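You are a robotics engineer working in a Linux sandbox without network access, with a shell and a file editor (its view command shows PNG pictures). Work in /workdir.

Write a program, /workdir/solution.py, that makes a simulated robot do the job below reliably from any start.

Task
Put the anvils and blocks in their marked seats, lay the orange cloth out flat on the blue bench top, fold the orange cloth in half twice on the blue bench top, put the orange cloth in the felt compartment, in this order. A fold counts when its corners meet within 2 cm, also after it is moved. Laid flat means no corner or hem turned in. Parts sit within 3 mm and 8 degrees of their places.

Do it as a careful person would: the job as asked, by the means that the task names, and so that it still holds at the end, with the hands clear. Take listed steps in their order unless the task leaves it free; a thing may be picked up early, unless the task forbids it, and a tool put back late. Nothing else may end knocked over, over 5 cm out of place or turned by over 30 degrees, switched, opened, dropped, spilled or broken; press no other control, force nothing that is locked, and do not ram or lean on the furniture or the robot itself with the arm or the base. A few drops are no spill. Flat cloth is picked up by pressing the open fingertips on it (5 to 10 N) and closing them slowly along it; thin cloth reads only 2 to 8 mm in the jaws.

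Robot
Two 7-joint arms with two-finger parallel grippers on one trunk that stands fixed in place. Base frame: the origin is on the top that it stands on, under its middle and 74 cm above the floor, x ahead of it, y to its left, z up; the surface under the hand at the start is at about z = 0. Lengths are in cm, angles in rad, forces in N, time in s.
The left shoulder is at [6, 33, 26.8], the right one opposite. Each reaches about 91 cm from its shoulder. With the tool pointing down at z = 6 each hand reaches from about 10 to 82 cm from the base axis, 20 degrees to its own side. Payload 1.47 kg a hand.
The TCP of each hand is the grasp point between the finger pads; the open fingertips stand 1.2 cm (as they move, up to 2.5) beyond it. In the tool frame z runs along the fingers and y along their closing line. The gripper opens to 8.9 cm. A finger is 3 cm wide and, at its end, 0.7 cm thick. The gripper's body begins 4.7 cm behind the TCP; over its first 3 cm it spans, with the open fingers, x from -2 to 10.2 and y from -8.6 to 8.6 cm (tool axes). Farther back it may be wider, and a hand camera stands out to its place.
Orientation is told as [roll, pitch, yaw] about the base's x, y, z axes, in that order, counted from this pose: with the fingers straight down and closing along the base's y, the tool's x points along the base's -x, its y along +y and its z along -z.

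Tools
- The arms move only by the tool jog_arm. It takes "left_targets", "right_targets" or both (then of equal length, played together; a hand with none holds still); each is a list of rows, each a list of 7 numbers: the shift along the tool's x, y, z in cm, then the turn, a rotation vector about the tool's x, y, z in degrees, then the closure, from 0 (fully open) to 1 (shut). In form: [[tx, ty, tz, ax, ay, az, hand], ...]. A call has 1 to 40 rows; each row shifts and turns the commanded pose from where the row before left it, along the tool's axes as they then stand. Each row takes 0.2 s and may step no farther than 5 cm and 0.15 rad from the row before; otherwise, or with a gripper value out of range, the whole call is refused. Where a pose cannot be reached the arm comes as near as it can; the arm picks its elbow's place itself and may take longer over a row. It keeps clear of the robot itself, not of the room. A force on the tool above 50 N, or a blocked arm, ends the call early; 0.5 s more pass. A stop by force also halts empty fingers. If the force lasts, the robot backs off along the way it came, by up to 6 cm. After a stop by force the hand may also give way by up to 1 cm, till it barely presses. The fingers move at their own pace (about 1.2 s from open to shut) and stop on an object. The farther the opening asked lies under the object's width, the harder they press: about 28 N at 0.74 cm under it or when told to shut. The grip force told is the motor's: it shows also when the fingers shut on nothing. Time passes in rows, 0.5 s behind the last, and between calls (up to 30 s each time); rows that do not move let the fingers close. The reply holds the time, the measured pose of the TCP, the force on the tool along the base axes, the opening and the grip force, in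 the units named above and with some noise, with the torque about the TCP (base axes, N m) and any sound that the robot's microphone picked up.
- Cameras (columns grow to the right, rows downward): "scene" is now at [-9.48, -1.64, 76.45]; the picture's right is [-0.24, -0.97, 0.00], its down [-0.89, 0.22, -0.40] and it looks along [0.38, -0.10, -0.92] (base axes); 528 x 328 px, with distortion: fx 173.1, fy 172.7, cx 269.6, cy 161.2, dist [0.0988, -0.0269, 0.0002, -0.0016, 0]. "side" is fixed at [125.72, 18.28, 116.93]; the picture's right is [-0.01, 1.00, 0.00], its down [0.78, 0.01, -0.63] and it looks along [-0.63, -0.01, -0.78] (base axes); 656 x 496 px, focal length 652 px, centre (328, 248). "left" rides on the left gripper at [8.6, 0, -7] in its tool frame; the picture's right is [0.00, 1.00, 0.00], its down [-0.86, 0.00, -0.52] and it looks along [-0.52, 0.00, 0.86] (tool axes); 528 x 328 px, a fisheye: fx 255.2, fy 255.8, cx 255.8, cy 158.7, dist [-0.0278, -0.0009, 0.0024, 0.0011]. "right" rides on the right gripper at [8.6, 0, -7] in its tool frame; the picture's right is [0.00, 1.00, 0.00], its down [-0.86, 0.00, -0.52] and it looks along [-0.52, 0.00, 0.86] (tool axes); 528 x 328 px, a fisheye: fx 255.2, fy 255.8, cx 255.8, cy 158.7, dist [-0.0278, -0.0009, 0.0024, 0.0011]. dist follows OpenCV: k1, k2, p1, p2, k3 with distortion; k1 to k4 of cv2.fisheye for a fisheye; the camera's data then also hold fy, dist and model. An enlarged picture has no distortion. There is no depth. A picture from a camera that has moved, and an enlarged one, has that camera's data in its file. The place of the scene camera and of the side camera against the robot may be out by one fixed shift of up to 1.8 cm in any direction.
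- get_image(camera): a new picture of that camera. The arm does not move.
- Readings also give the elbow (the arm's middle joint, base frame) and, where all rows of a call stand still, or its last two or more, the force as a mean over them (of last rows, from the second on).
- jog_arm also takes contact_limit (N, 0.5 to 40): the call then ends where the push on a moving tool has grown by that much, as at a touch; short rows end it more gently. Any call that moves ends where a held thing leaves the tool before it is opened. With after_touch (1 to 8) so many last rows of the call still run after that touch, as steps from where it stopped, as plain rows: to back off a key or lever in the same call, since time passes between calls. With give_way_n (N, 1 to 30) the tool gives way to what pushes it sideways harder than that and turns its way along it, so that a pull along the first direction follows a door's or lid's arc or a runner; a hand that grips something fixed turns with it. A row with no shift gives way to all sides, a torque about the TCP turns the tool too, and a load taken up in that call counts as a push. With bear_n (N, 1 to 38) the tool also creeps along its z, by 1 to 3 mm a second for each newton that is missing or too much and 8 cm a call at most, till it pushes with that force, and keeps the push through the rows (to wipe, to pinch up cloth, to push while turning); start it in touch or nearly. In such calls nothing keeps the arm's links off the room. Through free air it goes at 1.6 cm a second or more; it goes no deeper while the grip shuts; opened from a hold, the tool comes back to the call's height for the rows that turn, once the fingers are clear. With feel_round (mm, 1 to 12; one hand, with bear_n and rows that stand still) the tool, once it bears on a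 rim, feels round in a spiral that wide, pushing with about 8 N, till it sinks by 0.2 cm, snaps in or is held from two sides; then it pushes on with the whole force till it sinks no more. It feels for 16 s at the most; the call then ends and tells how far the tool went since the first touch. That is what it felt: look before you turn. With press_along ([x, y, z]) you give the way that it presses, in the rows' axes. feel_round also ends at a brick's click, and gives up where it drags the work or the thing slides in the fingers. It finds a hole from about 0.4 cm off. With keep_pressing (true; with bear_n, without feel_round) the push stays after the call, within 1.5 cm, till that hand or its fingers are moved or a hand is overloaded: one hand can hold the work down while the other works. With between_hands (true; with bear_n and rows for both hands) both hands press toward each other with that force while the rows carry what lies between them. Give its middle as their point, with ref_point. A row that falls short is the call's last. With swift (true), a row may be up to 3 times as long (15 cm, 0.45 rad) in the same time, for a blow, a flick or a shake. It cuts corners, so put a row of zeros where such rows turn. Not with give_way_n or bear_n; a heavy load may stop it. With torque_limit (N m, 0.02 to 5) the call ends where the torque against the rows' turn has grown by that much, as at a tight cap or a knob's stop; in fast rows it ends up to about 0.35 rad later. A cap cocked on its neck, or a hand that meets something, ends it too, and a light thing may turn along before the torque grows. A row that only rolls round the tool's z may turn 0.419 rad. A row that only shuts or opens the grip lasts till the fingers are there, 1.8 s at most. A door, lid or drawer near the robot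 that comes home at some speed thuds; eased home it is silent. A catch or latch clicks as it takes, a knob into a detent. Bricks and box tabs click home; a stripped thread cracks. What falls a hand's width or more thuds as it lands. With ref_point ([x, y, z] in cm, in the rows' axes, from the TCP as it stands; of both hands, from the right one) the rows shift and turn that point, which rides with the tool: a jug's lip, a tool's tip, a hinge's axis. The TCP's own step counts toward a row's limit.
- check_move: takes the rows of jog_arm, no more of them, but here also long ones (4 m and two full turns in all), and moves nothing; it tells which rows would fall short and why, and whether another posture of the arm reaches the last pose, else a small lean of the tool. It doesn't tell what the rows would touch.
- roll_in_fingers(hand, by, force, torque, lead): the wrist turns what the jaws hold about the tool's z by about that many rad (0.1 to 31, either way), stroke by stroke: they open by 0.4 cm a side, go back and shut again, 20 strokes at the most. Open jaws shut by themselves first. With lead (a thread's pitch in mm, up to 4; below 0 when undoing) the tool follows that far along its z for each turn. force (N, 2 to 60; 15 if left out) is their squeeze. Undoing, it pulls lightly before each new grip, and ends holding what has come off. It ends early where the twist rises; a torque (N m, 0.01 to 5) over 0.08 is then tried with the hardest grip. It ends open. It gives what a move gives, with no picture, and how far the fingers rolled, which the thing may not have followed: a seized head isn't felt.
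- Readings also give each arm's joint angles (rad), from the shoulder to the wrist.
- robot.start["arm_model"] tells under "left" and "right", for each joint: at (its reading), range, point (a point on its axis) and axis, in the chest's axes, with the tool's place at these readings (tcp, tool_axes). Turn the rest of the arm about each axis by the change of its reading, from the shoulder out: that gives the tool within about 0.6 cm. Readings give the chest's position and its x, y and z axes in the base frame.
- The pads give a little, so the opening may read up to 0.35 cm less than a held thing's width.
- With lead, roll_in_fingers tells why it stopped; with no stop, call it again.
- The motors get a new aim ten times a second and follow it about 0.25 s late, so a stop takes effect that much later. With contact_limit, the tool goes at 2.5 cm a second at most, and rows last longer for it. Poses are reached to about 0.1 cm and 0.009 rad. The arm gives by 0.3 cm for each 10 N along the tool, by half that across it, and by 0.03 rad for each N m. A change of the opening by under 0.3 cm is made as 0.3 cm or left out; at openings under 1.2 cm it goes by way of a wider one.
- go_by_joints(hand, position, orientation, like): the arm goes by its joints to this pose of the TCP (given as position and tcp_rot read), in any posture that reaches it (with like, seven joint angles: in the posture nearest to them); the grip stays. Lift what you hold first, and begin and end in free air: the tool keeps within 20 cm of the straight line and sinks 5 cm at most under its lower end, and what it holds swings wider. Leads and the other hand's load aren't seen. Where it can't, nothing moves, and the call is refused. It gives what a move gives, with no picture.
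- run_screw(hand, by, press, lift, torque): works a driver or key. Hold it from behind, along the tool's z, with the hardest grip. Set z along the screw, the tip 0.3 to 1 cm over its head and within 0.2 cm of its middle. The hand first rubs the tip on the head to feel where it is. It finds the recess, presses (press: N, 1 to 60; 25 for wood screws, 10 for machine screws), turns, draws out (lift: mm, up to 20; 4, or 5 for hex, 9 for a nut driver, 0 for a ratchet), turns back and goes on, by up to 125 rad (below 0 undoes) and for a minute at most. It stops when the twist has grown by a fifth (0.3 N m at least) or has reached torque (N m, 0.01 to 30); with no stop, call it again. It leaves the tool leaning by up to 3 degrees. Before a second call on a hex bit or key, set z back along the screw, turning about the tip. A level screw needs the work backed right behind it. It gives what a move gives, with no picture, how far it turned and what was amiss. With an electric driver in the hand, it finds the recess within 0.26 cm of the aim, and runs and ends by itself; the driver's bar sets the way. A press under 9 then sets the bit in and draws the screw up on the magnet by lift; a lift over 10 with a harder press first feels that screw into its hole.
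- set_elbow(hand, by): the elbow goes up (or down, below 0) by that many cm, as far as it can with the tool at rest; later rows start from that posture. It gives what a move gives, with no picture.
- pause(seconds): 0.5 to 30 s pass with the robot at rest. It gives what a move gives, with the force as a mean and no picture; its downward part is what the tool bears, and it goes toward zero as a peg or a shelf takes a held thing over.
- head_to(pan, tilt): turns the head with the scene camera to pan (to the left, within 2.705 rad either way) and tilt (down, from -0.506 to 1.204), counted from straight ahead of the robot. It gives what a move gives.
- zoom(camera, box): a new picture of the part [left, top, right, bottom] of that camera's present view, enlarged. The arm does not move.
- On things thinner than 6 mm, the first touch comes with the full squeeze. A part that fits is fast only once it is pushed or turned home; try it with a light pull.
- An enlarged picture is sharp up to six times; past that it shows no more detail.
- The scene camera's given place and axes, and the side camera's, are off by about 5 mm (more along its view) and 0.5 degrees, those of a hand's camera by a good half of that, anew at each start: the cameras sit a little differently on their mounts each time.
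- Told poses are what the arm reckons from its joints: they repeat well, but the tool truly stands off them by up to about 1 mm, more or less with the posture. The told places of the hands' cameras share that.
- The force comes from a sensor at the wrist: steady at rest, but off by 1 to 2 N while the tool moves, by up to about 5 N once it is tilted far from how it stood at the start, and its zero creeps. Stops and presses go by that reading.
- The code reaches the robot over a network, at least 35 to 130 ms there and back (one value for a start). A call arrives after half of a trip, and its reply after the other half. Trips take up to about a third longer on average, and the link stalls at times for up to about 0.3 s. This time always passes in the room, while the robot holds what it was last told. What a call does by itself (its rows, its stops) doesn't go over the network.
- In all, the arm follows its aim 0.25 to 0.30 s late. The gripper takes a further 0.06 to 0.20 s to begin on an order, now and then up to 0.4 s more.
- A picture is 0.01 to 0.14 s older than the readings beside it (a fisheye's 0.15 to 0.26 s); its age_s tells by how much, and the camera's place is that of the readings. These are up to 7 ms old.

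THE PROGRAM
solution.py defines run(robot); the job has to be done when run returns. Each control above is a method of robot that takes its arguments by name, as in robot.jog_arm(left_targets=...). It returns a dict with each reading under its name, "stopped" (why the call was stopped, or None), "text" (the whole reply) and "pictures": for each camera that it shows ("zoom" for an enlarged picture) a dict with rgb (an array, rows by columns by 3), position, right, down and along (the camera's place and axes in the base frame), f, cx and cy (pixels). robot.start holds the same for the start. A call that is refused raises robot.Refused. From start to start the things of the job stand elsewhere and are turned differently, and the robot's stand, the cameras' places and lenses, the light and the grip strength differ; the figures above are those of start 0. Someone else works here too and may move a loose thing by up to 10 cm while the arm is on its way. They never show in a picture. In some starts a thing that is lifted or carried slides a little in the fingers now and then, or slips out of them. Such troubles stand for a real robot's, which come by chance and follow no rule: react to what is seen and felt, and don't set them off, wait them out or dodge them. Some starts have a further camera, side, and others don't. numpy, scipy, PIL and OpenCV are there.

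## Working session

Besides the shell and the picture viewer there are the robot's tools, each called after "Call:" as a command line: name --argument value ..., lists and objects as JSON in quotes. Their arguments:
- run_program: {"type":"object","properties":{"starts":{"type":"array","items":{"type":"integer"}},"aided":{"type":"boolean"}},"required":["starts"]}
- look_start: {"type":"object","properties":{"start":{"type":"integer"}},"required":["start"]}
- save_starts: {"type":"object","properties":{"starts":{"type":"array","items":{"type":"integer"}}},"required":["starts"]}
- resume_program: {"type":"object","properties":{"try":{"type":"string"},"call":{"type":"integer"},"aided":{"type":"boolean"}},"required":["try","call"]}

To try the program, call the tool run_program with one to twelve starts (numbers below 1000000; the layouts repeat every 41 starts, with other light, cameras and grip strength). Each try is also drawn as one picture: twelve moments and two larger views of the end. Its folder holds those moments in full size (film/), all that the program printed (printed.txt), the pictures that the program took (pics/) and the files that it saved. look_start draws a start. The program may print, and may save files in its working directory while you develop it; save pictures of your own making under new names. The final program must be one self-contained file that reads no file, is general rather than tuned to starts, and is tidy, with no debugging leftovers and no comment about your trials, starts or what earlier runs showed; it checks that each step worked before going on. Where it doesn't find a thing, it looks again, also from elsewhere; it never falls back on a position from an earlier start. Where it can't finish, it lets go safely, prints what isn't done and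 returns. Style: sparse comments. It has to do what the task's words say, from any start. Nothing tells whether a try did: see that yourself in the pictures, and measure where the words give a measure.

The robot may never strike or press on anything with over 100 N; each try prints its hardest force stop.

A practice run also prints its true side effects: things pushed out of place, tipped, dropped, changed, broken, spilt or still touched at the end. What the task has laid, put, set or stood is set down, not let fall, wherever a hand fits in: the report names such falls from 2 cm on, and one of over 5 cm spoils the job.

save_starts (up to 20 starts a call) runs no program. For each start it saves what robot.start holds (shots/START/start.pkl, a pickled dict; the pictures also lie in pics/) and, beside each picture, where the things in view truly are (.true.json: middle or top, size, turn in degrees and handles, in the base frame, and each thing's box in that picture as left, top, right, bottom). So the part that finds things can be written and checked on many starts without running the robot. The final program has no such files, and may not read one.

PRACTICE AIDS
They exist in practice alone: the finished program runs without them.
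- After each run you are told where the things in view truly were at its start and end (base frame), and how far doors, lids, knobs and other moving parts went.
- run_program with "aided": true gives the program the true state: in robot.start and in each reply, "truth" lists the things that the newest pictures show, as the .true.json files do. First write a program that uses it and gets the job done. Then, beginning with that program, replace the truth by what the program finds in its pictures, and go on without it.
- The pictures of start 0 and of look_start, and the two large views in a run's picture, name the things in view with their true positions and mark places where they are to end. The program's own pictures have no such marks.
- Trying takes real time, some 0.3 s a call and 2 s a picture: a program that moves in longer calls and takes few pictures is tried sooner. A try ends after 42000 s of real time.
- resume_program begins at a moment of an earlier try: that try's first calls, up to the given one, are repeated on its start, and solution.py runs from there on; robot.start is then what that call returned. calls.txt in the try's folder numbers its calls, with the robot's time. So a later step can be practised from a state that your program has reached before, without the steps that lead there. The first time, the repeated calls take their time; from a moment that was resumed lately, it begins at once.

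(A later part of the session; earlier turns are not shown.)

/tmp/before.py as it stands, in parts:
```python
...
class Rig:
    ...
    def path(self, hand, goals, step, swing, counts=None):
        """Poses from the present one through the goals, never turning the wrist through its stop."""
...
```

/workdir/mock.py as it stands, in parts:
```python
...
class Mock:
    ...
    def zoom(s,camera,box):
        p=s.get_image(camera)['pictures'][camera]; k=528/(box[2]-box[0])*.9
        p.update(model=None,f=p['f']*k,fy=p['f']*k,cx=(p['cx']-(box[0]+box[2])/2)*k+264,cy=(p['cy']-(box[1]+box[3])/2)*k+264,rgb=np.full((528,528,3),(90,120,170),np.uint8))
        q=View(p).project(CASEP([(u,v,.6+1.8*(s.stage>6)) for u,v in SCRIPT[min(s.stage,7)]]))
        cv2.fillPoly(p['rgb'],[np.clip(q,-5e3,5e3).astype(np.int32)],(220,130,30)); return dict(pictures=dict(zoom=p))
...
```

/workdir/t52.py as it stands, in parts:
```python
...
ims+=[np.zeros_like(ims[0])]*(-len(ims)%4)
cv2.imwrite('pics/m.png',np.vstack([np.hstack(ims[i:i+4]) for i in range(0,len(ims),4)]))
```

Call:
run_program --starts '[30,31,32,33,34,35,36,37,38,39,40,906]' --aided false

```text
start 30: the program ran to its end; ended at 573 s after 244 calls; force stops 0; side effects: none; picture: runs/062_start30/film.png
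truly, at the start (base frame, cm): flat anvil middle [51.1, -10.7, 1.7], turned 41.0 degrees; vee anvil middle [38.0, -16.8, 3.5], turned 45.0 degrees; steel hardness block middle [31.0, -23.1, 2.1], turned -115.0 degrees; brass hardness block middle [42.6, -12.2, 2.1], turned 45.0 degrees; orange cloth middle [53.8, 22.9, 2.2], its own corners [[46.2, 26.3, 0.7], [58.4, 29.9, 0.1], [52.7, 29.5, 5.6], [49.9, 15.2, 0.1]], 24% lying open; blue bench top top [31.8, 15.6, 0.0], turned 45.0 degrees; felt compartment top [25.6, 0.5, 1.8], turned 45.0 degrees; anvil case middle [27.6, -1.5, 2.7], turned 45.0 degrees; anvil case work board middle [30.1, -3.9, 1.7], turned 45.0 degrees
truly, at the end (base frame, cm): flat anvil middle [29.3, -14.5, 4.0], turned 16.0 degrees; vee anvil middle [33.2, -10.7, 4.3], turned 45.0 degrees; steel hardness block middle [36.7, -6.6, 4.4], turned 45.0 degrees; brass hardness block middle [40.5, -3.0, 4.4], turned 45.0 degrees; orange cloth middle [25.5, -0.1, 2.2], its own corners [[36.1, 0.4, 1.9], [35.2, 0.1, 2.2], [35.0, 0.1, 2.1], [35.9, 0.4, 2.2]], 26% lying open; blue bench top top [31.8, 15.6, 0.0], turned 45.0 degrees; felt compartment top [25.6, 0.5, 1.8], turned 45.0 degrees
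The parts are seated and the folded cloth is in the felt compartment.

start 31: the program ran to its end; ended at 539 s after 227 calls; force stops 0; side effects: none; picture: runs/062_start31/film.png
truly, at the start (base frame, cm): flat anvil middle [49.7, -6.3, 3.0], turned -78.0 degrees; vee anvil middle [38.0, -16.8, 3.5], turned 45.0 degrees; steel hardness block middle [33.9, -22.7, 2.1], turned 166.0 degrees; brass hardness block middle [42.6, -12.2, 2.1], turned 45.0 degrees; orange cloth middle [54.9, 20.1, 2.1], its own corners [[47.8, 25.6, 0.1], [60.3, 25.1, 0.1], [55.9, 24.8, 4.5], [49.3, 14.7, 0.1]], 25% lying open; blue bench top top [31.8, 15.6, 0.0], turned 45.0 degrees; felt compartment top [25.6, 0.5, 1.8], turned 45.0 degrees; anvil case middle [27.6, -1.5, 2.7], turned 45.0 degrees; anvil case work board middle [30.0, -3.9, 1.7], turned 45.0 degrees
truly, at the end (base frame, cm): flat anvil middle [29.3, -14.5, 4.0], turned -94.0 degrees; vee anvil middle [33.1, -10.6, 4.3], turned 44.0 degrees; steel hardness block middle [36.8, -6.7, 4.4], turned 45.0 degrees; brass hardness block middle [40.5, -3.0, 4.4], turned 45.0 degrees; orange cloth middle [25.0, 0.8, 2.1], its own corners [[35.3, 0.2, 2.2], [35.9, 0.2, 2.0], [35.9, -0.1, 1.9], [34.7, -0.2, 2.5]], 26% lying open; blue bench top top [31.8, 15.6, 0.0], turned 45.0 degrees; felt compartment top [25.6, 0.6, 1.8], turned 45.0 degrees
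The parts are seated and the folded cloth is in the felt compartment.

start 32: the program ran to its end; ended at 3248 s after 1257 calls; force stops 0; side effects: none; picture: runs/062_start32/film.png
truly, at the start (base frame, cm): flat anvil middle [49.4, -11.8, 1.8], turned -129.0 degrees; vee anvil middle [38.0, -16.8, 3.5], turned 45.0 degrees; steel hardness block middle [32.2, -24.2, 2.1], turned 160.0 degrees; brass hardness block middle [42.6, -12.2, 2.1], turned 45.0 degrees; orange cloth middle [57.5, 26.6, 2.2], its own corners [[50.0, 29.2, 1.0], [59.2, 35.0, 0.1], [53.3, 31.4, 4.1], [56.4, 18.1, 0.1]], 22% lying open; blue bench top top [31.8, 15.6, 0.0], turned 45.0 degrees; felt compartment top [25.6, 0.5, 1.8], turned 45.0 degrees; anvil case middle [27.6, -1.5, 2.7], turned 45.0 degrees; anvil case work board middle [30.1, -3.9, 1.7], turned 45.0 degrees
truly, at the end (base frame, cm): flat anvil middle [29.3, -14.6, 4.0], turned -146.0 degrees; vee anvil middle [33.2, -10.7, 4.3], turned 45.0 degrees; steel hardness block middle [36.8, -6.7, 4.4], turned 45.0 degrees; brass hardness block middle [40.5, -3.0, 4.4], turned 45.0 degrees; orange cloth middle [42.9, -8.1, 4.3], its own corners [[53.5, -11.9, 0.1], [42.6, -16.8, 1.2], [31.4, -7.6, 5.0], [45.5, 4.3, 1.9]], 28% lying open; blue bench top top [31.8, 15.6, 0.0], turned 45.0 degrees; felt compartment top [25.7, 0.5, 1.8], turned 45.0 degrees
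the steel block did not stay in the fingers; trying again
the fingers did not catch the cloth; trying again
the fingers did not catch the cloth; trying again
the fingers did not catch the cloth; trying again
the fingers did not catch the cloth; trying again
the fingers did not catch the cloth; trying again
the fingers did not catch the cloth; trying again
the fingers did not catch the cloth; trying again
the cloth did not stay in the fingers; trying again
the fingers did not catch the cloth; trying again
the fingers did not catch the cloth; trying again
the cloth's free end would not lie straight; trying again
the cloth's corners do not meet; trying again
Stopped: the cloth was not found. Not done: laying the cloth out flat, folding it twice, putting it in the felt compartment.

start 33: the program ran to its end; ended at 895 s after 383 calls; force stops 0; side effects: none; picture: runs/062_start33/film.png
truly, at the start (base frame, cm): flat anvil middle [49.6, -11.5, 1.8], turned -14.0 degrees; vee anvil middle [40.4, -20.6, 2.1], turned -140.0 degrees; steel hardness block middle [34.7, -24.3, 2.1], turned -74.0 degrees; brass hardness block middle [45.1, 1.8, 1.5], turned 39.0 degrees; orange cloth middle [55.7, 25.8, 2.2], its own corners [[47.3, 26.9, 0.2], [55.1, 34.6, 1.8], [54.8, 31.8, 4.7], [54.4, 17.5, 0.1]], 24% lying open; blue bench top top [31.8, 15.6, 0.0], turned 45.0 degrees; felt compartment top [25.6, 0.5, 1.8], turned 45.0 degrees; anvil case middle [27.6, -1.5, 2.7], turned 45.0 degrees; anvil case work board middle [30.1, -3.9, 1.7], turned 45.0 degrees
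truly, at the end (base frame, cm): flat anvil middle [29.2, -14.6, 4.0], turned -35.0 degrees; vee anvil middle [33.1, -10.7, 4.3], turned -135.0 degrees; steel hardness block middle [36.8, -6.7, 4.4], turned 45.0 degrees; brass hardness block middle [40.5, -3.1, 4.4], turned 45.0 degrees; orange cloth middle [24.8, 0.1, 2.2], its own corners [[35.0, 0.8, 2.0], [35.4, 0.2, 2.1], [35.2, 0.9, 2.1], [35.4, 1.1, 1.9]], 26% lying open; blue bench top top [31.8, 15.6, 0.0], turned 45.0 degrees; felt compartment top [25.6, 0.5, 1.8], turned 45.0 degrees
the flat anvil is not properly in the fingers; trying again
the fingers did not catch the cloth; trying again
the cloth's corners do not meet; trying again
the cloth's corners do not meet; trying again
The parts are seated and the folded cloth is in the felt compartment.

start 34: the program ran to its end; ended at 731 s after 298 calls; force stops 0; side effects: none; picture: runs/062_start34/film.png
truly, at the start (base frame, cm): flat anvil middle [45.8, -9.5, 3.0], turned -3.0 degrees; vee anvil middle [34.4, -20.3, 3.5], turned 45.0 degrees; steel hardness block middle [29.8, -24.9, 2.1], turned 45.0 degrees; brass hardness block middle [39.0, -15.7, 2.1], turned 45.0 degrees; orange cloth middle [55.3, 14.5, 2.3], its own corners [[49.4, 18.9, 1.4], [60.9, 22.9, 2.3], [55.1, 19.2, 6.1], [48.8, 4.9, 0.1]], 24% lying open; blue bench top top [28.3, 12.0, 0.0], turned 45.0 degrees; felt compartment top [22.1, -3.0, 1.8], turned 45.0 degrees; anvil case middle [24.1, -5.0, 2.7], turned 45.0 degrees; anvil case work board middle [26.5, -7.4, 1.7], turned 45.0 degrees
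truly, at the end (base frame, cm): flat anvil middle [26.0, -18.0, 6.0], turned -12.0 degrees; vee anvil middle [29.8, -14.2, 4.3], turned 45.0 degrees; steel hardness block middle [33.4, -10.2, 4.4], turned 45.0 degrees; brass hardness block middle [37.1, -6.5, 4.4], turned 45.0 degrees; orange cloth middle [21.5, -3.1, 2.2], its own corners [[31.7, -3.0, 2.6], [31.8, -2.8, 2.0], [32.0, -2.5, 2.0], [32.3, -2.5, 1.9]], 26% lying open; blue bench top top [28.3, 12.0, 0.0], turned 45.0 degrees; felt compartment top [22.2, -3.0, 1.8], turned 45.0 degrees
the flat anvil did not stay in the fingers; trying again
there was no free way to grip the flat anvil; trying again
there was no free way to grip the flat anvil; trying again
the fingers did not get round the brass block; trying again
there was no free way to grip the flat anvil; trying again
The parts are seated and the folded cloth is in the felt compartment.

start 35: the program ran to its end; ended at 1387 s after 567 calls; force stops 0; side effects: none; picture: runs/062_start35/film.png
truly, at the start (base frame, cm): flat anvil middle [51.1, -4.0, 1.8], turned 150.0 degrees; vee anvil middle [38.0, -16.8, 3.5], turned 45.0 degrees; steel hardness block middle [32.6, -26.6, 1.6], turned 70.0 degrees; brass hardness block middle [43.8, -14.5, 2.1], turned -82.0 degrees; orange cloth middle [59.4, 22.6, 2.1], its own corners [[49.9, 22.6, 0.1], [61.1, 30.3, 2.0], [56.1, 27.4, 5.1], [55.2, 13.9, 0.1]], 21% lying open; blue bench top top [31.8, 15.6, 0.0], turned 45.0 degrees; felt compartment top [25.6, 0.5, 1.8], turned 45.0 degrees; anvil case middle [27.6, -1.5, 2.7], turned 45.0 degrees; anvil case work board middle [30.1, -3.9, 1.7], turned 45.0 degrees
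truly, at the end (base frame, cm): flat anvil middle [29.3, -14.4, 4.0], turned -128.0 degrees; vee anvil middle [33.2, -10.5, 4.3], turned 45.0 degrees; steel hardness block middle [36.8, -6.6, 4.4], turned 45.0 degrees; brass hardness block middle [40.5, -2.9, 4.4], turned 45.0 degrees; orange cloth middle [24.6, 0.6, 2.2], its own corners [[34.8, 0.7, 2.4], [34.9, 0.5, 2.1], [35.1, 1.5, 2.0], [35.4, 1.5, 1.9]], 25% lying open; blue bench top top [31.8, 15.6, 0.0], turned 45.0 degrees; felt compartment top [25.7, 0.6, 1.8], turned 45.0 degrees
the brass block did not stay in the fingers; trying again
the fingers did not catch the cloth; trying again
the fingers did not catch the cloth; trying again
the cloth's corners do not meet; trying again
the cloth's corners do not meet; trying again
The parts are seated and the folded cloth is in the felt compartment.

start 36: the program ran to its end; ended at 3208 s after 1287 calls; force stops 0; side effects: none; picture: runs/062_start36/film.png
truly, at the start (base frame, cm): flat anvil middle [51.8, -9.1, 1.8], turned -49.0 degrees; vee anvil middle [38.0, -16.8, 3.5], turned 45.0 degrees; steel hardness block middle [32.8, -23.2, 2.1], turned 46.0 degrees; brass hardness block middle [42.6, -12.2, 2.1], turned 45.0 degrees; orange cloth middle [55.8, 17.6, 2.2], its own corners [[51.0, 24.3, 2.6], [62.3, 23.4, 0.1], [54.9, 23.8, 3.3], [49.7, 10.3, 0.1]], 22% lying open; blue bench top top [31.8, 15.6, 0.0], turned 45.0 degrees; felt compartment top [25.6, 0.5, 1.8], turned 45.0 degrees; anvil case middle [27.6, -1.5, 2.7], turned 45.0 degrees; anvil case work board middle [30.1, -3.9, 1.7], turned 45.0 degrees
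truly, at the end (base frame, cm): flat anvil middle [29.3, -14.5, 4.0], turned -63.0 degrees; vee anvil middle [33.2, -10.6, 4.3], turned 44.0 degrees; steel hardness block middle [36.8, -6.6, 4.4], turned 45.0 degrees; brass hardness block middle [40.5, -3.0, 4.4], turned 45.0 degrees; orange cloth middle [50.4, 31.3, 1.0], its own corners [[47.9, 12.3, 0.5], [49.3, 26.5, 0.1], [57.9, 47.6, 0.2], [53.8, 28.2, 0.1]], 46% lying open; blue bench top top [31.8, 15.6, 0.0], turned 45.0 degrees; felt compartment top [25.6, 0.6, 1.8], turned 45.0 degrees
the cloth's corners do not meet; trying again
the fingers did not catch the cloth; trying again
the cloth's layers do not lie evenly; trying again
the fingers did not catch the cloth; trying again
the cloth's corners do not meet; trying again
the cloth's corners do not meet; trying again
the fingers did not catch the cloth; trying again
the cloth's layers do not lie evenly; trying again
the fingers did not get down to the bench; trying again
the fingers did not catch the cloth; trying again
the cloth's corners do not meet; trying again
the cloth's free end would not lie straight; trying again
the cloth's corners do not meet; trying again
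Stopped: the cloth would not lie as it should. Not done: laying the cloth out flat, folding it twice, putting it in the felt compartment.

start 37: the program ran to its end; ended at 2002 s after 825 calls; force stops 0; side effects: none; picture: runs/062_start37/film.png
truly, at the start (base frame, cm): flat anvil middle [50.6, -3.6, 1.6], turned 118.0 degrees; vee anvil middle [38.0, -16.8, 3.5], turned 45.0 degrees; steel hardness block middle [36.3, -23.7, 2.0], turned -168.0 degrees; brass hardness block middle [42.6, -12.2, 2.1], turned 45.0 degrees; orange cloth middle [58.4, 24.4, 2.1], its own corners [[50.7, 28.2, 0.2], [62.5, 32.9, 2.4], [60.2, 26.2, 4.3], [55.1, 16.5, 0.1]], 26% lying open; blue bench top top [31.8, 15.6, 0.0], turned 45.0 degrees; felt compartment top [25.6, 0.5, 1.8], turned 45.0 degrees; anvil case middle [27.6, -1.5, 2.7], turned 45.0 degrees; anvil case work board middle [30.1, -3.9, 1.7], turned 45.0 degrees
truly, at the end (base frame, cm): flat anvil middle [29.3, -14.5, 4.0], turned 25.0 degrees; vee anvil middle [33.1, -10.6, 4.3], turned 45.0 degrees; steel hardness block middle [36.8, -6.6, 4.4], turned 45.0 degrees; brass hardness block middle [40.5, -3.0, 4.4], turned 45.0 degrees; orange cloth middle [24.9, 0.4, 2.4], its own corners [[35.8, 0.7, 1.9], [35.0, 0.8, 2.2], [35.6, 0.5, 2.0], [35.1, 1.2, 2.0]], 25% lying open; blue bench top top [31.8, 15.6, 0.0], turned 45.0 degrees; felt compartment top [25.6, 0.6, 1.8], turned 45.0 degrees
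the cloth's layers do not lie evenly; trying again
the cloth's layers do not lie evenly; trying again
the fingers did not catch the cloth; trying again
the fingers did not catch the cloth; trying again
the cloth's corners do not meet; trying again
the cloth's corners do not meet; trying again
The parts are seated and the folded cloth is in the felt compartment.

start 38: the program ran to its end; ended at 1011 s after 432 calls; force stops 0; side effects: none; picture: runs/062_start38/film.png
truly, at the start (base frame, cm): flat anvil middle [47.2, -7.6, 3.2], turned 45.0 degrees; vee anvil middle [38.0, -16.8, 3.5], turned 45.0 degrees; steel hardness block middle [34.5, -21.2, 2.1], turned 126.0 degrees; brass hardness block middle [42.6, -12.2, 2.1], turned 45.0 degrees; orange cloth middle [58.5, 27.5, 2.2], its own corners [[49.3, 26.6, 0.2], [60.3, 34.1, 0.1], [53.5, 33.0, 3.8], [55.9, 19.0, 0.8]], 20% lying open; blue bench top top [31.8, 15.6, 0.0], turned 45.0 degrees; felt compartment top [25.6, 0.5, 1.8], turned 45.0 degrees; anvil case middle [27.6, -1.5, 2.7], turned 45.0 degrees; anvil case work board middle [30.1, -3.9, 1.7], turned 45.0 degrees
truly, at the end (base frame, cm): flat anvil middle [29.3, -14.6, 4.0], turned 30.0 degrees; vee anvil middle [33.2, -10.7, 4.3], turned 44.0 degrees; steel hardness block middle [36.9, -6.7, 4.4], turned 45.0 degrees; brass hardness block middle [40.5, -3.0, 4.4], turned 44.0 degrees; orange cloth middle [25.0, 0.5, 2.2], its own corners [[35.4, 1.0, 2.0], [34.6, 1.9, 2.0], [35.9, 1.2, 1.9], [35.0, 0.9, 2.1]], 26% lying open; blue bench top top [31.8, 15.6, 0.0], turned 45.0 degrees; felt compartment top [25.7, 0.5, 1.8], turned 45.0 degrees
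the cloth's corners do not meet; trying again
the cloth's corners do not meet; trying again
the fingers did not catch the cloth; trying again
the fingers did not catch the cloth; trying again
the fingers did not catch the cloth; trying again
the fingers did not catch the cloth; trying again
the fingers did not catch the cloth; trying again
The parts are seated and the folded cloth is in the felt compartment.

start 39: the program ran to its end; ended at 1127 s after 465 calls; force stops 0; side effects: none; picture: runs/062_start39/film.png
truly, at the start (base frame, cm): flat anvil middle [47.2, -7.6, 3.2], turned 45.0 degrees; vee anvil middle [38.0, -16.8, 3.5], turned 45.0 degrees; steel hardness block middle [36.3, -22.6, 2.1], turned -39.0 degrees; brass hardness block middle [42.6, -12.2, 2.1], turned 45.0 degrees; orange cloth middle [57.3, 22.5, 2.2], its own corners [[49.6, 23.7, 0.4], [62.8, 29.7, 0.9], [56.2, 29.7, 3.7], [53.8, 15.0, 0.1]], 22% lying open; blue bench top top [31.8, 15.6, 0.0], turned 45.0 degrees; felt compartment top [25.6, 0.5, 1.8], turned 45.0 degrees; anvil case middle [27.6, -1.5, 2.7], turned 45.0 degrees; anvil case work board middle [30.1, -3.9, 1.7], turned 45.0 degrees
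truly, at the end (base frame, cm): flat anvil middle [29.3, -14.5, 4.0], turned 31.0 degrees; vee anvil middle [33.1, -10.6, 4.3], turned 44.0 degrees; steel hardness block middle [36.6, -6.6, 4.4], turned 45.0 degrees; brass hardness block middle [40.4, -3.0, 4.4], turned 45.0 degrees; orange cloth middle [25.1, 0.3, 2.2], its own corners [[35.1, -0.1, 2.4], [34.7, 0.1, 2.2], [35.6, 1.2, 2.0], [35.5, 0.9, 1.9]], 26% lying open; blue bench top top [31.8, 15.6, 0.0], turned 45.0 degrees; felt compartment top [25.6, 0.5, 1.8], turned 45.0 degrees
the fingers did not catch the cloth; trying again
the fingers did not catch the cloth; trying again
the fingers did not catch the cloth; trying again
the fingers did not get down to the bench; trying again
The parts are seated and the folded cloth is in the felt compartment.

start 40: the program ran to its end; ended at 1998 s after 839 calls; force stops 0; side effects: none; picture: runs/062_start40/film.png
truly, at the start (base frame, cm): flat anvil middle [47.2, -7.6, 3.2], turned 45.0 degrees; vee anvil middle [41.2, -20.2, 2.1], turned -44.0 degrees; steel hardness block middle [31.1, -25.7, 1.6], turned 104.0 degrees; brass hardness block middle [44.6, -13.8, 2.1], turned -158.0 degrees; orange cloth middle [58.3, 22.8, 2.2], its own corners [[50.6, 24.1, 0.9], [61.4, 28.7, 0.1], [56.6, 27.2, 5.6], [55.9, 13.5, 0.1]], 25% lying open; blue bench top top [31.8, 15.6, 0.0], turned 45.0 degrees; felt compartment top [25.6, 0.5, 1.8], turned 45.0 degrees; anvil case middle [27.6, -1.5, 2.7], turned 45.0 degrees; anvil case work board middle [30.1, -3.9, 1.7], turned 45.0 degrees
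truly, at the end (base frame, cm): flat anvil middle [29.3, -14.5, 4.0], turned 29.0 degrees; vee anvil middle [33.2, -10.7, 4.3], turned 45.0 degrees; steel hardness block middle [36.8, -6.7, 4.4], turned 45.0 degrees; brass hardness block middle [40.5, -3.0, 4.4], turned 45.0 degrees; orange cloth middle [25.4, 0.3, 2.3], its own corners [[34.8, -0.5, 2.1], [35.2, 0.3, 2.5], [35.8, 0.2, 1.9], [35.5, 0.3, 2.0]], 25% lying open; blue bench top top [31.8, 15.6, 0.0], turned 45.0 degrees; felt compartment top [25.7, 0.6, 1.8], turned 45.0 degrees
the fingers did not get round the steel block; trying again
the steel block did not stay in the fingers; trying again
the steel block did not stay in the fingers; trying again
there was no free way to grip the steel block; trying again
there was no free way to grip the steel block; trying again
the cloth's corners do not meet; trying again
the cloth's corners do not meet; trying again
the cloth's corners do not meet; trying again
the cloth's corners do not meet; trying again
the cloth's corners do not meet; trying again
the cloth's corners do not meet; trying again
the cloth's corners do not meet; trying again
The parts are seated and the folded cloth is in the felt compartment.

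start 906: the program ran to its end; ended at 3224 s after 1268 calls; force stops 0; side effects: none; picture: runs/062_start906/film.png
truly, at the start (base frame, cm): flat anvil middle [50.9, -7.6, 3.0], turned -77.0 degrees; vee anvil middle [44.5, -19.8, 1.6], turned -113.0 degrees; steel hardness block middle [33.4, -21.4, 2.1], turned 45.0 degrees; brass hardness block middle [42.6, -12.2, 2.1], turned 45.0 degrees; orange cloth middle [56.9, 26.0, 2.1], its own corners [[48.4, 23.3, 2.2], [57.3, 35.3, 0.1], [56.0, 30.0, 5.5], [56.2, 16.0, 0.1]], 27% lying open; blue bench top top [31.8, 15.6, 0.0], turned 45.0 degrees; felt compartment top [25.6, 0.5, 1.8], turned 45.0 degrees; anvil case middle [27.6, -1.5, 2.7], turned 45.0 degrees; anvil case work board middle [30.1, -3.9, 1.7], turned 45.0 degrees
truly, at the end (base frame, cm): flat anvil middle [29.4, -14.5, 4.0], turned -92.0 degrees; vee anvil middle [33.2, -10.8, 4.3], turned -135.0 degrees; steel hardness block middle [36.8, -6.8, 4.4], turned 45.0 degrees; brass hardness block middle [40.5, -3.1, 4.4], turned 45.0 degrees; orange cloth middle [51.8, 28.0, 0.7], its own corners [[51.8, 20.8, 1.1], [54.7, 10.9, 1.2], [49.1, 24.6, 0.1], [50.4, 46.6, 0.9]], 56% lying open; blue bench top top [31.8, 15.6, 0.0], turned 45.0 degrees; felt compartment top [25.7, 0.5, 1.8], turned 45.0 degrees
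the cloth's corners do not meet; trying again
the cloth's free end would not lie straight; trying again
the cloth's corners do not meet; trying again
the cloth's corners do not meet; trying again
the cloth's layers do not lie evenly; trying again
the cloth's corners do not meet; trying again
the cloth did not stay in the fingers; trying again
the fingers did not catch the cloth; trying again
Stopped: the cloth would not lie as it should. Not done: laying the cloth out flat, folding it twice, putting it in the felt compartment.
```

```bash
cd /workdir; ls runs/062_start34 runs/062_start34/pics | head -40; head -30 runs/062_start34/calls.txt | cut -c1-220; for s in 30 31 32 33 34 35 36 37 38 39 40 906; do echo $s $(ls runs/062_start$s/pics | grep -c png) $(stat -c %y runs/062_start$s/printed.txt); done; nproc; df -h /workdir | tail -1
```

```text
runs/062_start34:
calls.txt
film
film.png
pics
printed.txt
solution.py

runs/062_start34/pics:
000_left.json
000_left.png
000_right.json
000_right.png
000_scene.json
000_scene.png
000_side.json
000_side.png
001_scene.json
001_scene.png
005_left.json
005_left.png
006_zoom.json
006_zoom.png
008_zoom.json
008_zoom.png
011_zoom.json
011_zoom.png
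013_zoom.json
013_zoom.png
017_right.json
017_right.png
018_zoom.json
018_zoom.png
019_zoom.json
019_zoom.png
022_zoom.json
022_zoom.png
023_zoom.json
023_zoom.png
025_zoom.json
1 0.1 s get_image
2 4.1 s jog_arm
3 7.1 s jog_arm
4 7.2 s get_image
5 7.2 s zoom
6 9.3 s jog_arm
7 9.3 s zoom
8 13.8 s jog_arm
9 13.8 s zoom
10 18.6 s jog_arm
11 18.7 s zoom
12 24.2 s jog_arm
13 27.4 s jog_arm
14 27.5 s get_image
15 27.6 s zoom
16 27.6 s zoom
17 31.6 s jog_arm
18 31.7 s zoom
19 31.8 s zoom
20 36.0 s jog_arm
21 36.2 s zoom
22 36.3 s zoom
23 39.7 s jog_arm
24 39.8 s zoom
25 39.8 s zoom
26 56.6 s check_move
27 65.4 s jog_arm
28 66.4 s jog_arm
29 66.6 s zoom
30 68.0 s jog_arm
30 79 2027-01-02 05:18:50.251756957 +0000
31 71 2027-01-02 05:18:49.203756918 +0000
32 365 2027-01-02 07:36:35.788059055 +0000
33 123 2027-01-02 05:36:00.659794617 +0000
34 110 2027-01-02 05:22:13.035764368 +0000
35 180 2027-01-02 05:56:19.831839177 +0000
36 376 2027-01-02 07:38:34.516125442 +0000
37 242 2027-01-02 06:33:19.871920318 +0000
38 135 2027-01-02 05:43:32.791811142 +0000
39 139 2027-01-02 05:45:49.267816131 +0000
40 284 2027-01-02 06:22:42.751897032 +0000
906 366 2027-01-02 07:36:50.201266780 +0000
2
/dev/vda        252G   20G   62G  25% /
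```

View /workdir/runs/062_start34/film.png

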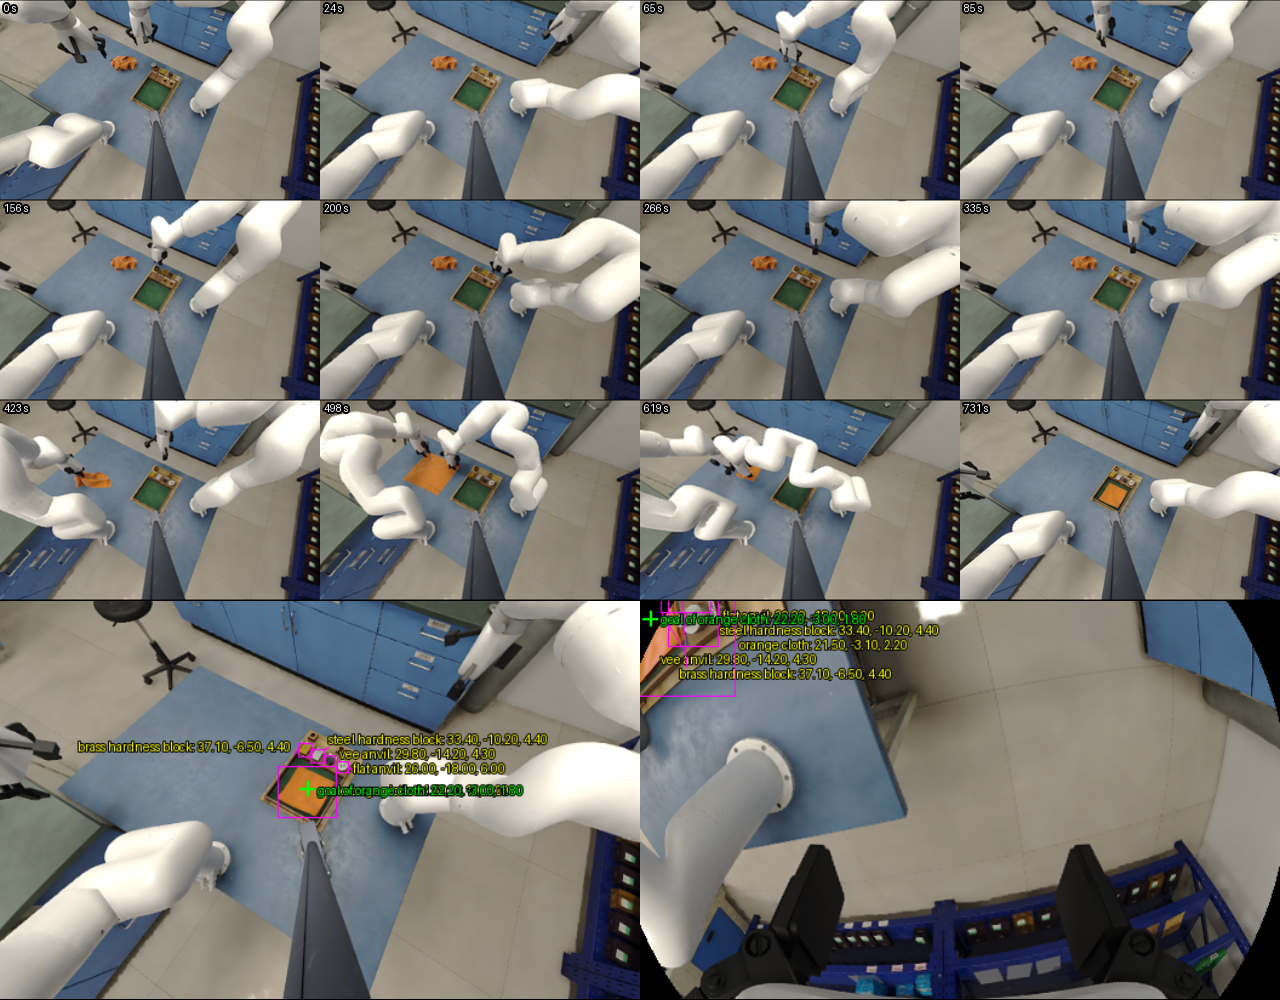

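```bash
cd /workdir; cmp solution.py final_v14.py && printf 'def run(robot):\n    print(robot.start["time"])\n' > solution.py
```

```text
(no output)
```

Call:
resume_program --try "062_start30" --call 1

```text
start 30: the program ran to its end; ended at 0 s after 0 calls; force stops 0; side effects: none; picture: runs/063_start30/film.png
truly, at the start (base frame, cm): flat anvil middle [51.1, -10.7, 1.7], turned 41.0 degrees; vee anvil middle [38.0, -16.8, 3.5], turned 45.0 degrees; steel hardness block middle [31.0, -23.1, 2.1], turned -115.0 degrees; brass hardness block middle [42.6, -12.2, 2.1], turned 45.0 degrees; orange cloth middle [53.8, 22.9, 2.2], its own corners [[46.2, 26.3, 0.7], [58.4, 29.9, 0.1], [52.7, 29.5, 5.6], [49.9, 15.2, 0.1]], 24% lying open; blue bench top top [31.8, 15.6, 0.0], turned 45.0 degrees; felt compartment top [25.6, 0.5, 1.8], turned 45.0 degrees; anvil case middle [27.6, -1.5, 2.7], turned 45.0 degrees; anvil case work board middle [30.1, -3.9, 1.7], turned 45.0 degrees
truly, at the end (base frame, cm): flat anvil middle [51.1, -10.7, 1.7], turned 41.0 degrees; vee anvil middle [38.0, -16.8, 3.5], turned 45.0 degrees; steel hardness block middle [31.0, -23.1, 2.1], turned -115.0 degrees; brass hardness block middle [42.6, -12.2, 2.1], turned 45.0 degrees; orange cloth middle [53.8, 22.9, 2.2], its own corners [[46.2, 26.3, 0.7], [58.4, 29.9, 0.1], [52.7, 29.5, 5.6], [49.9, 15.2, 0.1]], 24% lying open; blue bench top top [31.8, 15.6, 0.0], turned 45.0 degrees; felt compartment top [25.6, 0.5, 1.8], turned 45.0 degrees; anvil case middle [27.6, -1.5, 2.7], turned 45.0 degrees; anvil case work board middle [30.1, -3.9, 1.7], turned 45.0 degrees
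0.1
```

```bash
cd /workdir; cp final_v14.py solution.py
```

```text
(no output)
```

```bash
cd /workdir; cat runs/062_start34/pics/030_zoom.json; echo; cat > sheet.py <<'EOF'
"""sheet.py RUN START lo hi [size] [cols]: contact sheet of the program's own pictures"""
import sys,glob,os,cv2,numpy as np
run,s,lo,hi=sys.argv[1],sys.argv[2],int(sys.argv[3]),int(sys.argv[4]); Z=int(sys.argv[5]) if len(sys.argv)>5 else 200; C=int(sys.argv[6]) if len(sys.argv)>6 else 8
F=sorted((int(os.path.basename(f).split('_')[0]),f) for f in glob.glob(f'runs/{run}_start{s}/pics/*zoom.png'))
F=[x for x in F if lo<=x[0]<=hi]
T=[]
for n,f in F:
    im=cv2.resize(cv2.imread(f),(Z,Z),interpolation=cv2.INTER_AREA); cv2.putText(im,str(n),(2,14),0,.5,(0,255,255),2); T.append(im)
while len(T)%C: T.append(np.zeros((Z,Z,3),np.uint8))
cv2.imwrite('pics/m.png',np.vstack([np.hstack(T[i:i+C]) for i in range(0,len(T),C)])); print(len(F))
EOF
ls runs/062_start34/pics | grep png | tr '\n' ' '; awk '{printf "%s:%s:%s ", $1,$2,substr($4,1,2)}' runs/062_start34/calls.txt | cut -c1-2600; python sheet.py 062 34 120 200 260 6
```

```text
{"position": [30.76, -27.93, 35.39], "right": [-0.94, 0.3411, -0.0019], "down": [0.3012, 0.8323, 0.4652], "along": [0.1603, 0.4367, -0.8852], "f": 565.9, "cx": 281.2, "cy": 339.4, "age_s": 0.17}
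000_left.png 000_right.png 000_scene.png 000_side.png 001_scene.png 005_left.png 006_zoom.png 008_zoom.png 011_zoom.png 013_zoom.png 017_right.png 018_zoom.png 019_zoom.png 022_zoom.png 023_zoom.png 025_zoom.png 026_zoom.png 029_zoom.png 030_zoom.png 036_zoom.png 045_zoom.png 046_zoom.png 049_zoom.png 050_zoom.png 052_zoom.png 053_zoom.png 056_zoom.png 057_zoom.png 060_zoom.png 061_zoom.png 063_zoom.png 064_zoom.png 067_zoom.png 068_zoom.png 070_zoom.png 071_zoom.png 080_zoom.png 086_zoom.png 093_zoom.png 097_zoom.png 103_zoom.png 109_zoom.png 113_zoom.png 119_zoom.png 120_zoom.png 122_zoom.png 123_zoom.png 125_zoom.png 126_zoom.png 128_zoom.png 129_zoom.png 133_zoom.png 139_zoom.png 150_zoom.png 152_zoom.png 153_zoom.png 155_zoom.png 156_zoom.png 159_zoom.png 160_zoom.png 162_zoom.png 163_zoom.png 167_zoom.png 173_zoom.png 179_zoom.png 181_zoom.png 182_zoom.png 184_zoom.png 185_zoom.png 188_zoom.png 189_zoom.png 191_zoom.png 192_zoom.png 195_zoom.png 197_zoom.png 198_left.png 199_right.png 209_zoom.png 210_left.png 211_right.png 222_zoom.png 223_left.png 224_right.png 234_zoom.png 235_left.png 236_right.png 243_zoom.png 244_zoom.png 250_zoom.png 251_zoom.png 253_zoom.png 254_zoom.png 256_zoom.png 262_zoom.png 273_zoom.png 279_zoom.png 281_zoom.png 283_zoom.png 294_zoom.png 296_zoom.png 298_zoom.png 300_zoom.png 303_zoom.png 309_zoom.png 321_zoom.png 325_zoom.png 327_zoom.png 329_zoom.png 331_zoom.png 335_zoom.png 1:0.1:ge 2:4.1:jo 3:7.1:jo 4:7.2:ge 5:7.2:zo 6:9.3:jo 7:9.3:zo 8:13.8:jo 9:13.8:zo 10:18.6:jo 11:18.7:zo 12:24.2:jo 13:27.4:jo 14:27.5:ge 15:27.6:zo 16:27.6:zo 17:31.6:jo 18:31.7:zo 19:31.8:zo 20:36.0:jo 21:36.2:zo 22:36.3:zo 23:39.7:jo 24:39.8:zo 25:39.8:zo 26:56.6:ch 27:65.4:jo 28:66.4:jo 29:66.6:zo 30:68.0:jo 31:70.8:jo 32:73.4:jo 33:76.0:jo 34:78.0:jo 35:80.4:jo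 36:80.5:zo 37:80.6:zo 38:84.6:jo 39:84.7:zo 40:84.8:zo 41:89.0:jo 42:89.2:zo 43:89.2:zo 44:92.7:jo 45:92.7:zo 46:92.8:zo 47:117.5:jo 48:117.6:zo 49:117.8:zo 50:121.8:jo 51:121.8:zo 52:121.9:zo 53:126.1:jo 54:126.2:zo 55:126.2:zo 56:129.7:jo 57:129.7:zo 58:129.8:zo 59:156.3:jo 60:160.2:jo 61:162.8:jo 62:164.8:jo 63:165.2:ch 64:170.4:jo 65:170.4:zo 66:171.8:jo 67:174.5:jo 68:177.7:jo 69:180.9:jo 70:180.9:zo 71:182.6:jo 72:185.4:jo 73:189.2:jo 74:191.2:jo 75:192.4:jo 76:192.5:zo 77:192.7:ch 78:200.1:jo 79:200.1:zo 80:201.5:jo 81:204.1:jo 82:207.3:jo 83:211.3:jo 84:211.4:zo 85:212.8:jo 86:214.7:jo 87:218.5:jo 88:220.4:jo 89:221.8:jo 90:221.9:zo 91:222.0:ch 92:224.4:jo 93:224.5:zo 94:225.8:jo 95:227.9:jo 96:229.7:jo 97:236.5:jo 98:236.6:zo 99:236.7:zo 100:240.7:jo 101:240.7:zo 102:240.8:zo 103:245.0:jo 104:245.1:zo 105:245.2:zo 106:248.6:jo 107:248.6:zo 108:248.7:zo 109:266.1:ch 110:272.1:jo 111:272.1:zo 112:273.5:jo 113:276.1:jo 114:279.4:jo 115:282.8:jo 116:282.8:zo 117:284.3:jo 118:285.7:jo 119:290.1:jo 120:291.5:jo 121:295.9:jo 122:297.1:jo 123:300.1:jo 124:301.9:jo 125:303.4:jo 126:303.4:zo 127:308.9:jo 128:309.0:zo 129:309.0:zo 130:313.1:jo 131:313.1:zo 132:313.2:zo 133:317.4:jo 134:317.5:zo 135:317.5:zo 136:320.9:jo 137:321.0:zo 138:321.1:zo 139:334.9:ch 140:342.7:jo 141:342.8:zo 142:344.2:jo 143:347.0:jo 144:350.2:jo 145:354.6:jo 146:354.7:zo 147:356.1:jo 148:358.9:jo 149:362.5:jo 150:364.5:jo 151:365.9:jo 152:365.9:zo 153:368.4:jo 154:368.5:zo 155:368.6:zo 156:372.6:jo 157:372.6:zo 158:372.7:zo 159:376.9:jo 160:377.0:zo 161:377.1:zo 162:380.5:jo 163:380.5:zo 164:380.6:zo 165:400.4:jo 166:400.5:zo 167:402.9:jo 168:402.9:zo 169:403.0:ge 170:403.1:ge 171:409.8:jo 172:412.6:jo 173:414.4:jo 174:418.1:jo 175:423.2:jo 176:424.6:jo 177:427.8:jo 178:432.6:jo 179:432.6:zo 180:432.7:ge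 181:432.9:ge 182:438.8:jo 183:441.6:jo 184:442.8:jo 185:446.9:jo 186:448.4:jo 187:453.2:jo 188:455.0:jo 189:458.0:jo 190:461.8:jo 191:461.9:zo 192:462.0:ge 193:462.1:ge 194:468.7:jo 195:471.5:jo 196:473.2:jo 197:477.2:jo 198:483.1:jo 199:484.9:jo 200:487.9:jo 201:491.7:jo 202:491.7:zo 203:491.8:ge 204:492.0:ge 205:498.1:jo 206:500.9:jo 207:502.1:jo 208:505.7:jo 209:511.5:jo 210:511.6:zo 211:511.8:zo 212:515.3:jo 213:5
31
```

View /workdir/pics/m.png

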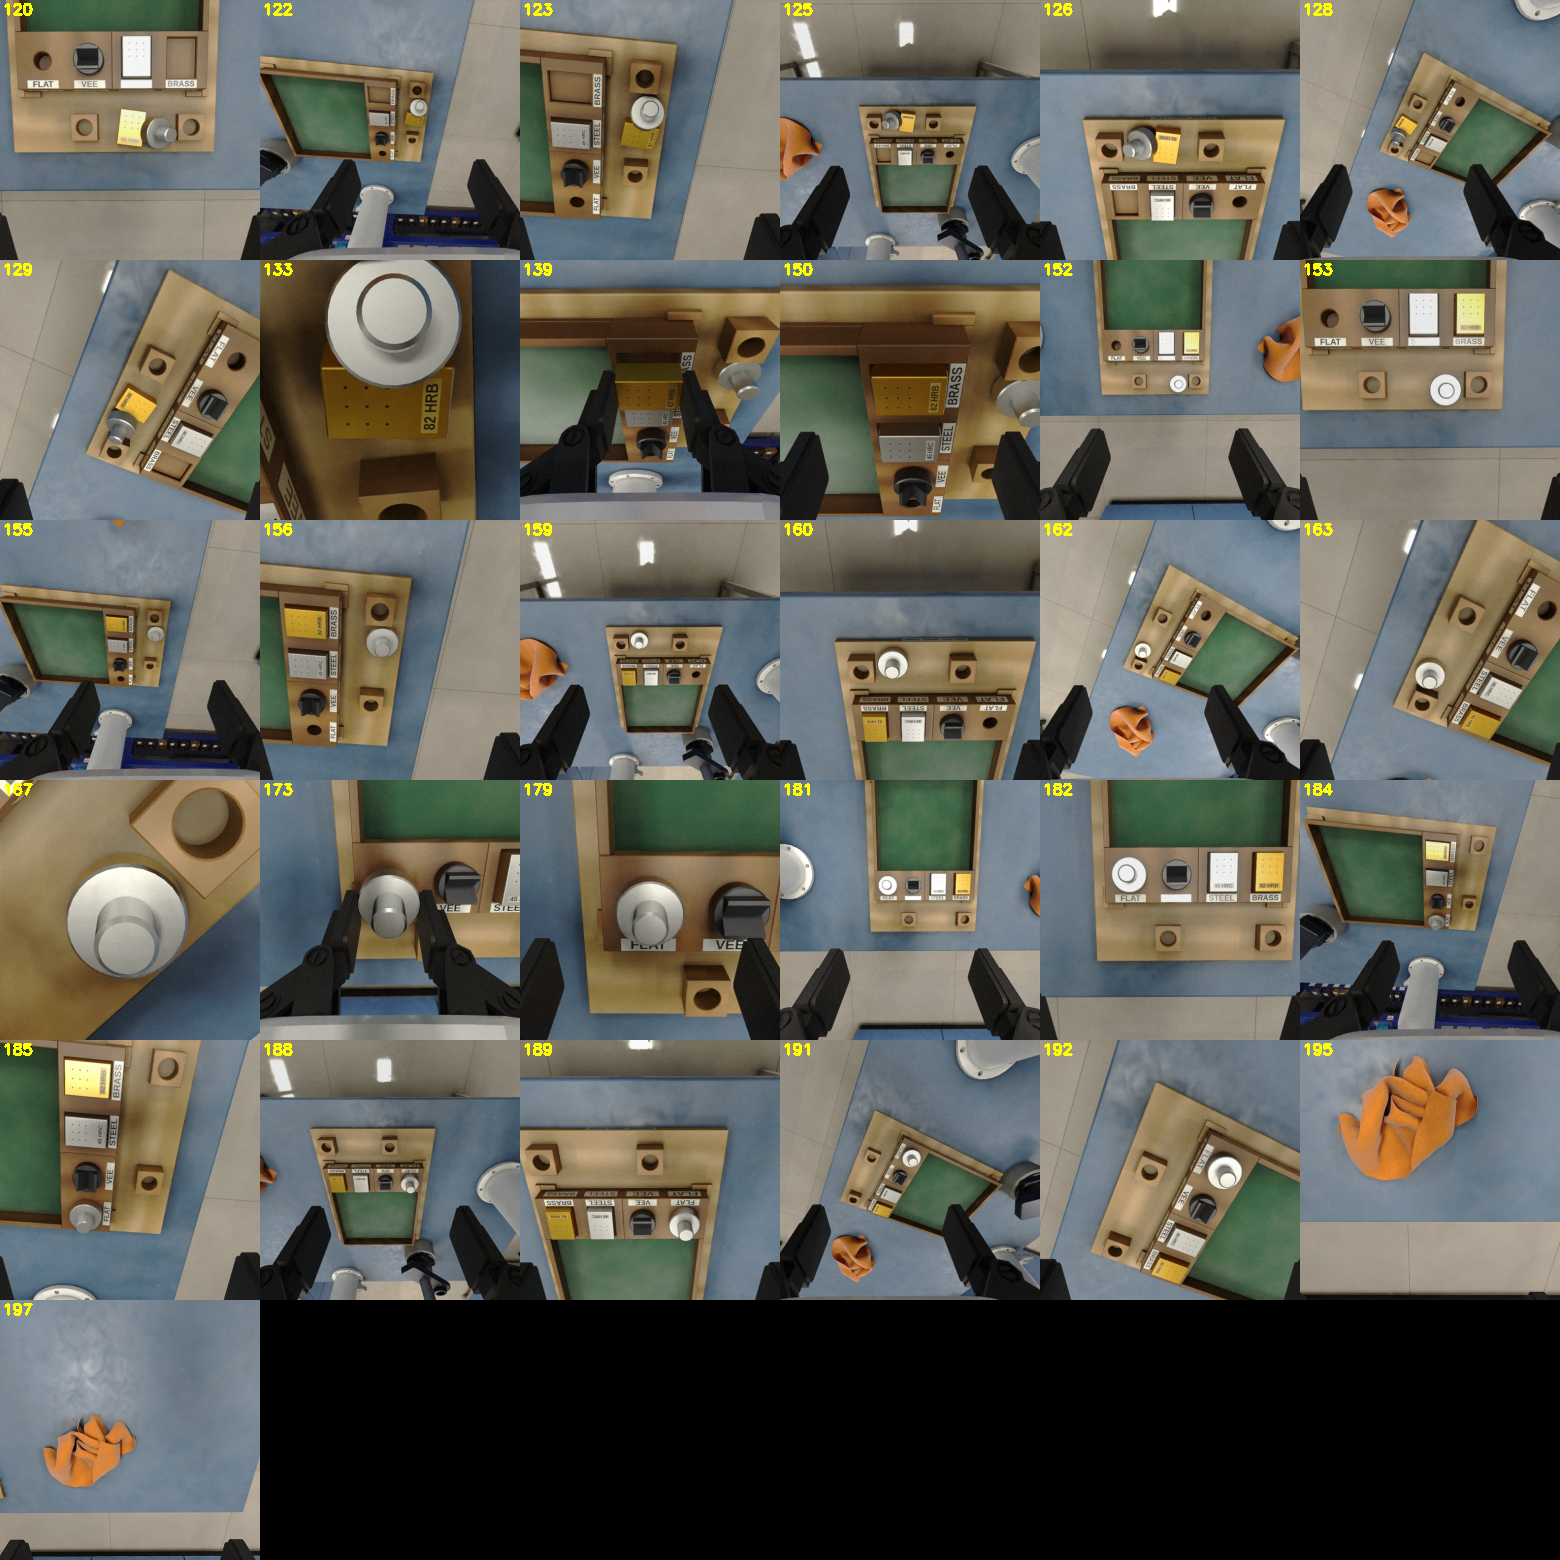

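```bash
cd /workdir; cat > sheet2.py <<'EOF'
"""sheet2.py RUN START [size] [cols] [lo] [hi]: overview looks only (camera high), rectified to the case frame; inspections are listed"""
import sys,glob,os,cv2,json,numpy as np
run,s=sys.argv[1:3]; a=list(map(int,sys.argv[3:]))+[None]*4; Z,C,lo,hi=a[0] or 130,a[1] or 12,a[2] or 0,a[3] or 99999
F=sorted((int(os.path.basename(f).split('_')[0]),f) for f in glob.glob(f'runs/{run}_start{s}/pics/*zoom.png'))
T=[];began=False;last=None
for n,f in F:
    J=json.load(open(f[:-3]+'json')); im=cv2.imread(f)
    began|=os.path.exists(f'runs/{run}_start{s}/pics/{n+1:03d}_left.png') and n>30
    if not began or not lo<=n<=hi: continue
    p=np.array(J['position']); R=np.array([J['right'],J['down'],J['along']])
    if p[2]>32 and abs(np.arctan2(R[0,1],R[0,0])%np.pi-np.pi/4)<.1:
        g=np.stack(np.meshgrid(np.linspace(4,58,Z),np.linspace(26,-30,Z)),-1); c=np.sqrt(.5)
        P=np.dstack([27.6+c*(g[...,0]-g[...,1]),-1.5+c*(g[...,0]+g[...,1]),np.zeros((Z,Z))]); q=(P-p)@R.T
        uv=np.float32(q[...,:2]/q[...,2:]*J['f']+[J['cx'],J['cy']])
        im=cv2.remap(cv2.GaussianBlur(im,(0,0),1),uv[...,0],uv[...,1],cv2.INTER_LINEAR); col=(0,255,255)
    else:
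        im=cv2.resize(im,(Z,Z),interpolation=cv2.INTER_AREA); col=(255,255,255)
    cv2.putText(im,str(n),(2,12),0,.42,col,1); T.append(im)
while len(T)%C: T.append(np.zeros((Z,Z,3),np.uint8))
cv2.imwrite('pics/m.png',np.vstack([np.hstack(T[i:i+C]) for i in range(0,len(T),C)])); print(len(T))
EOF
python sheet2.py 062 906 105 15
```

```text
180
```

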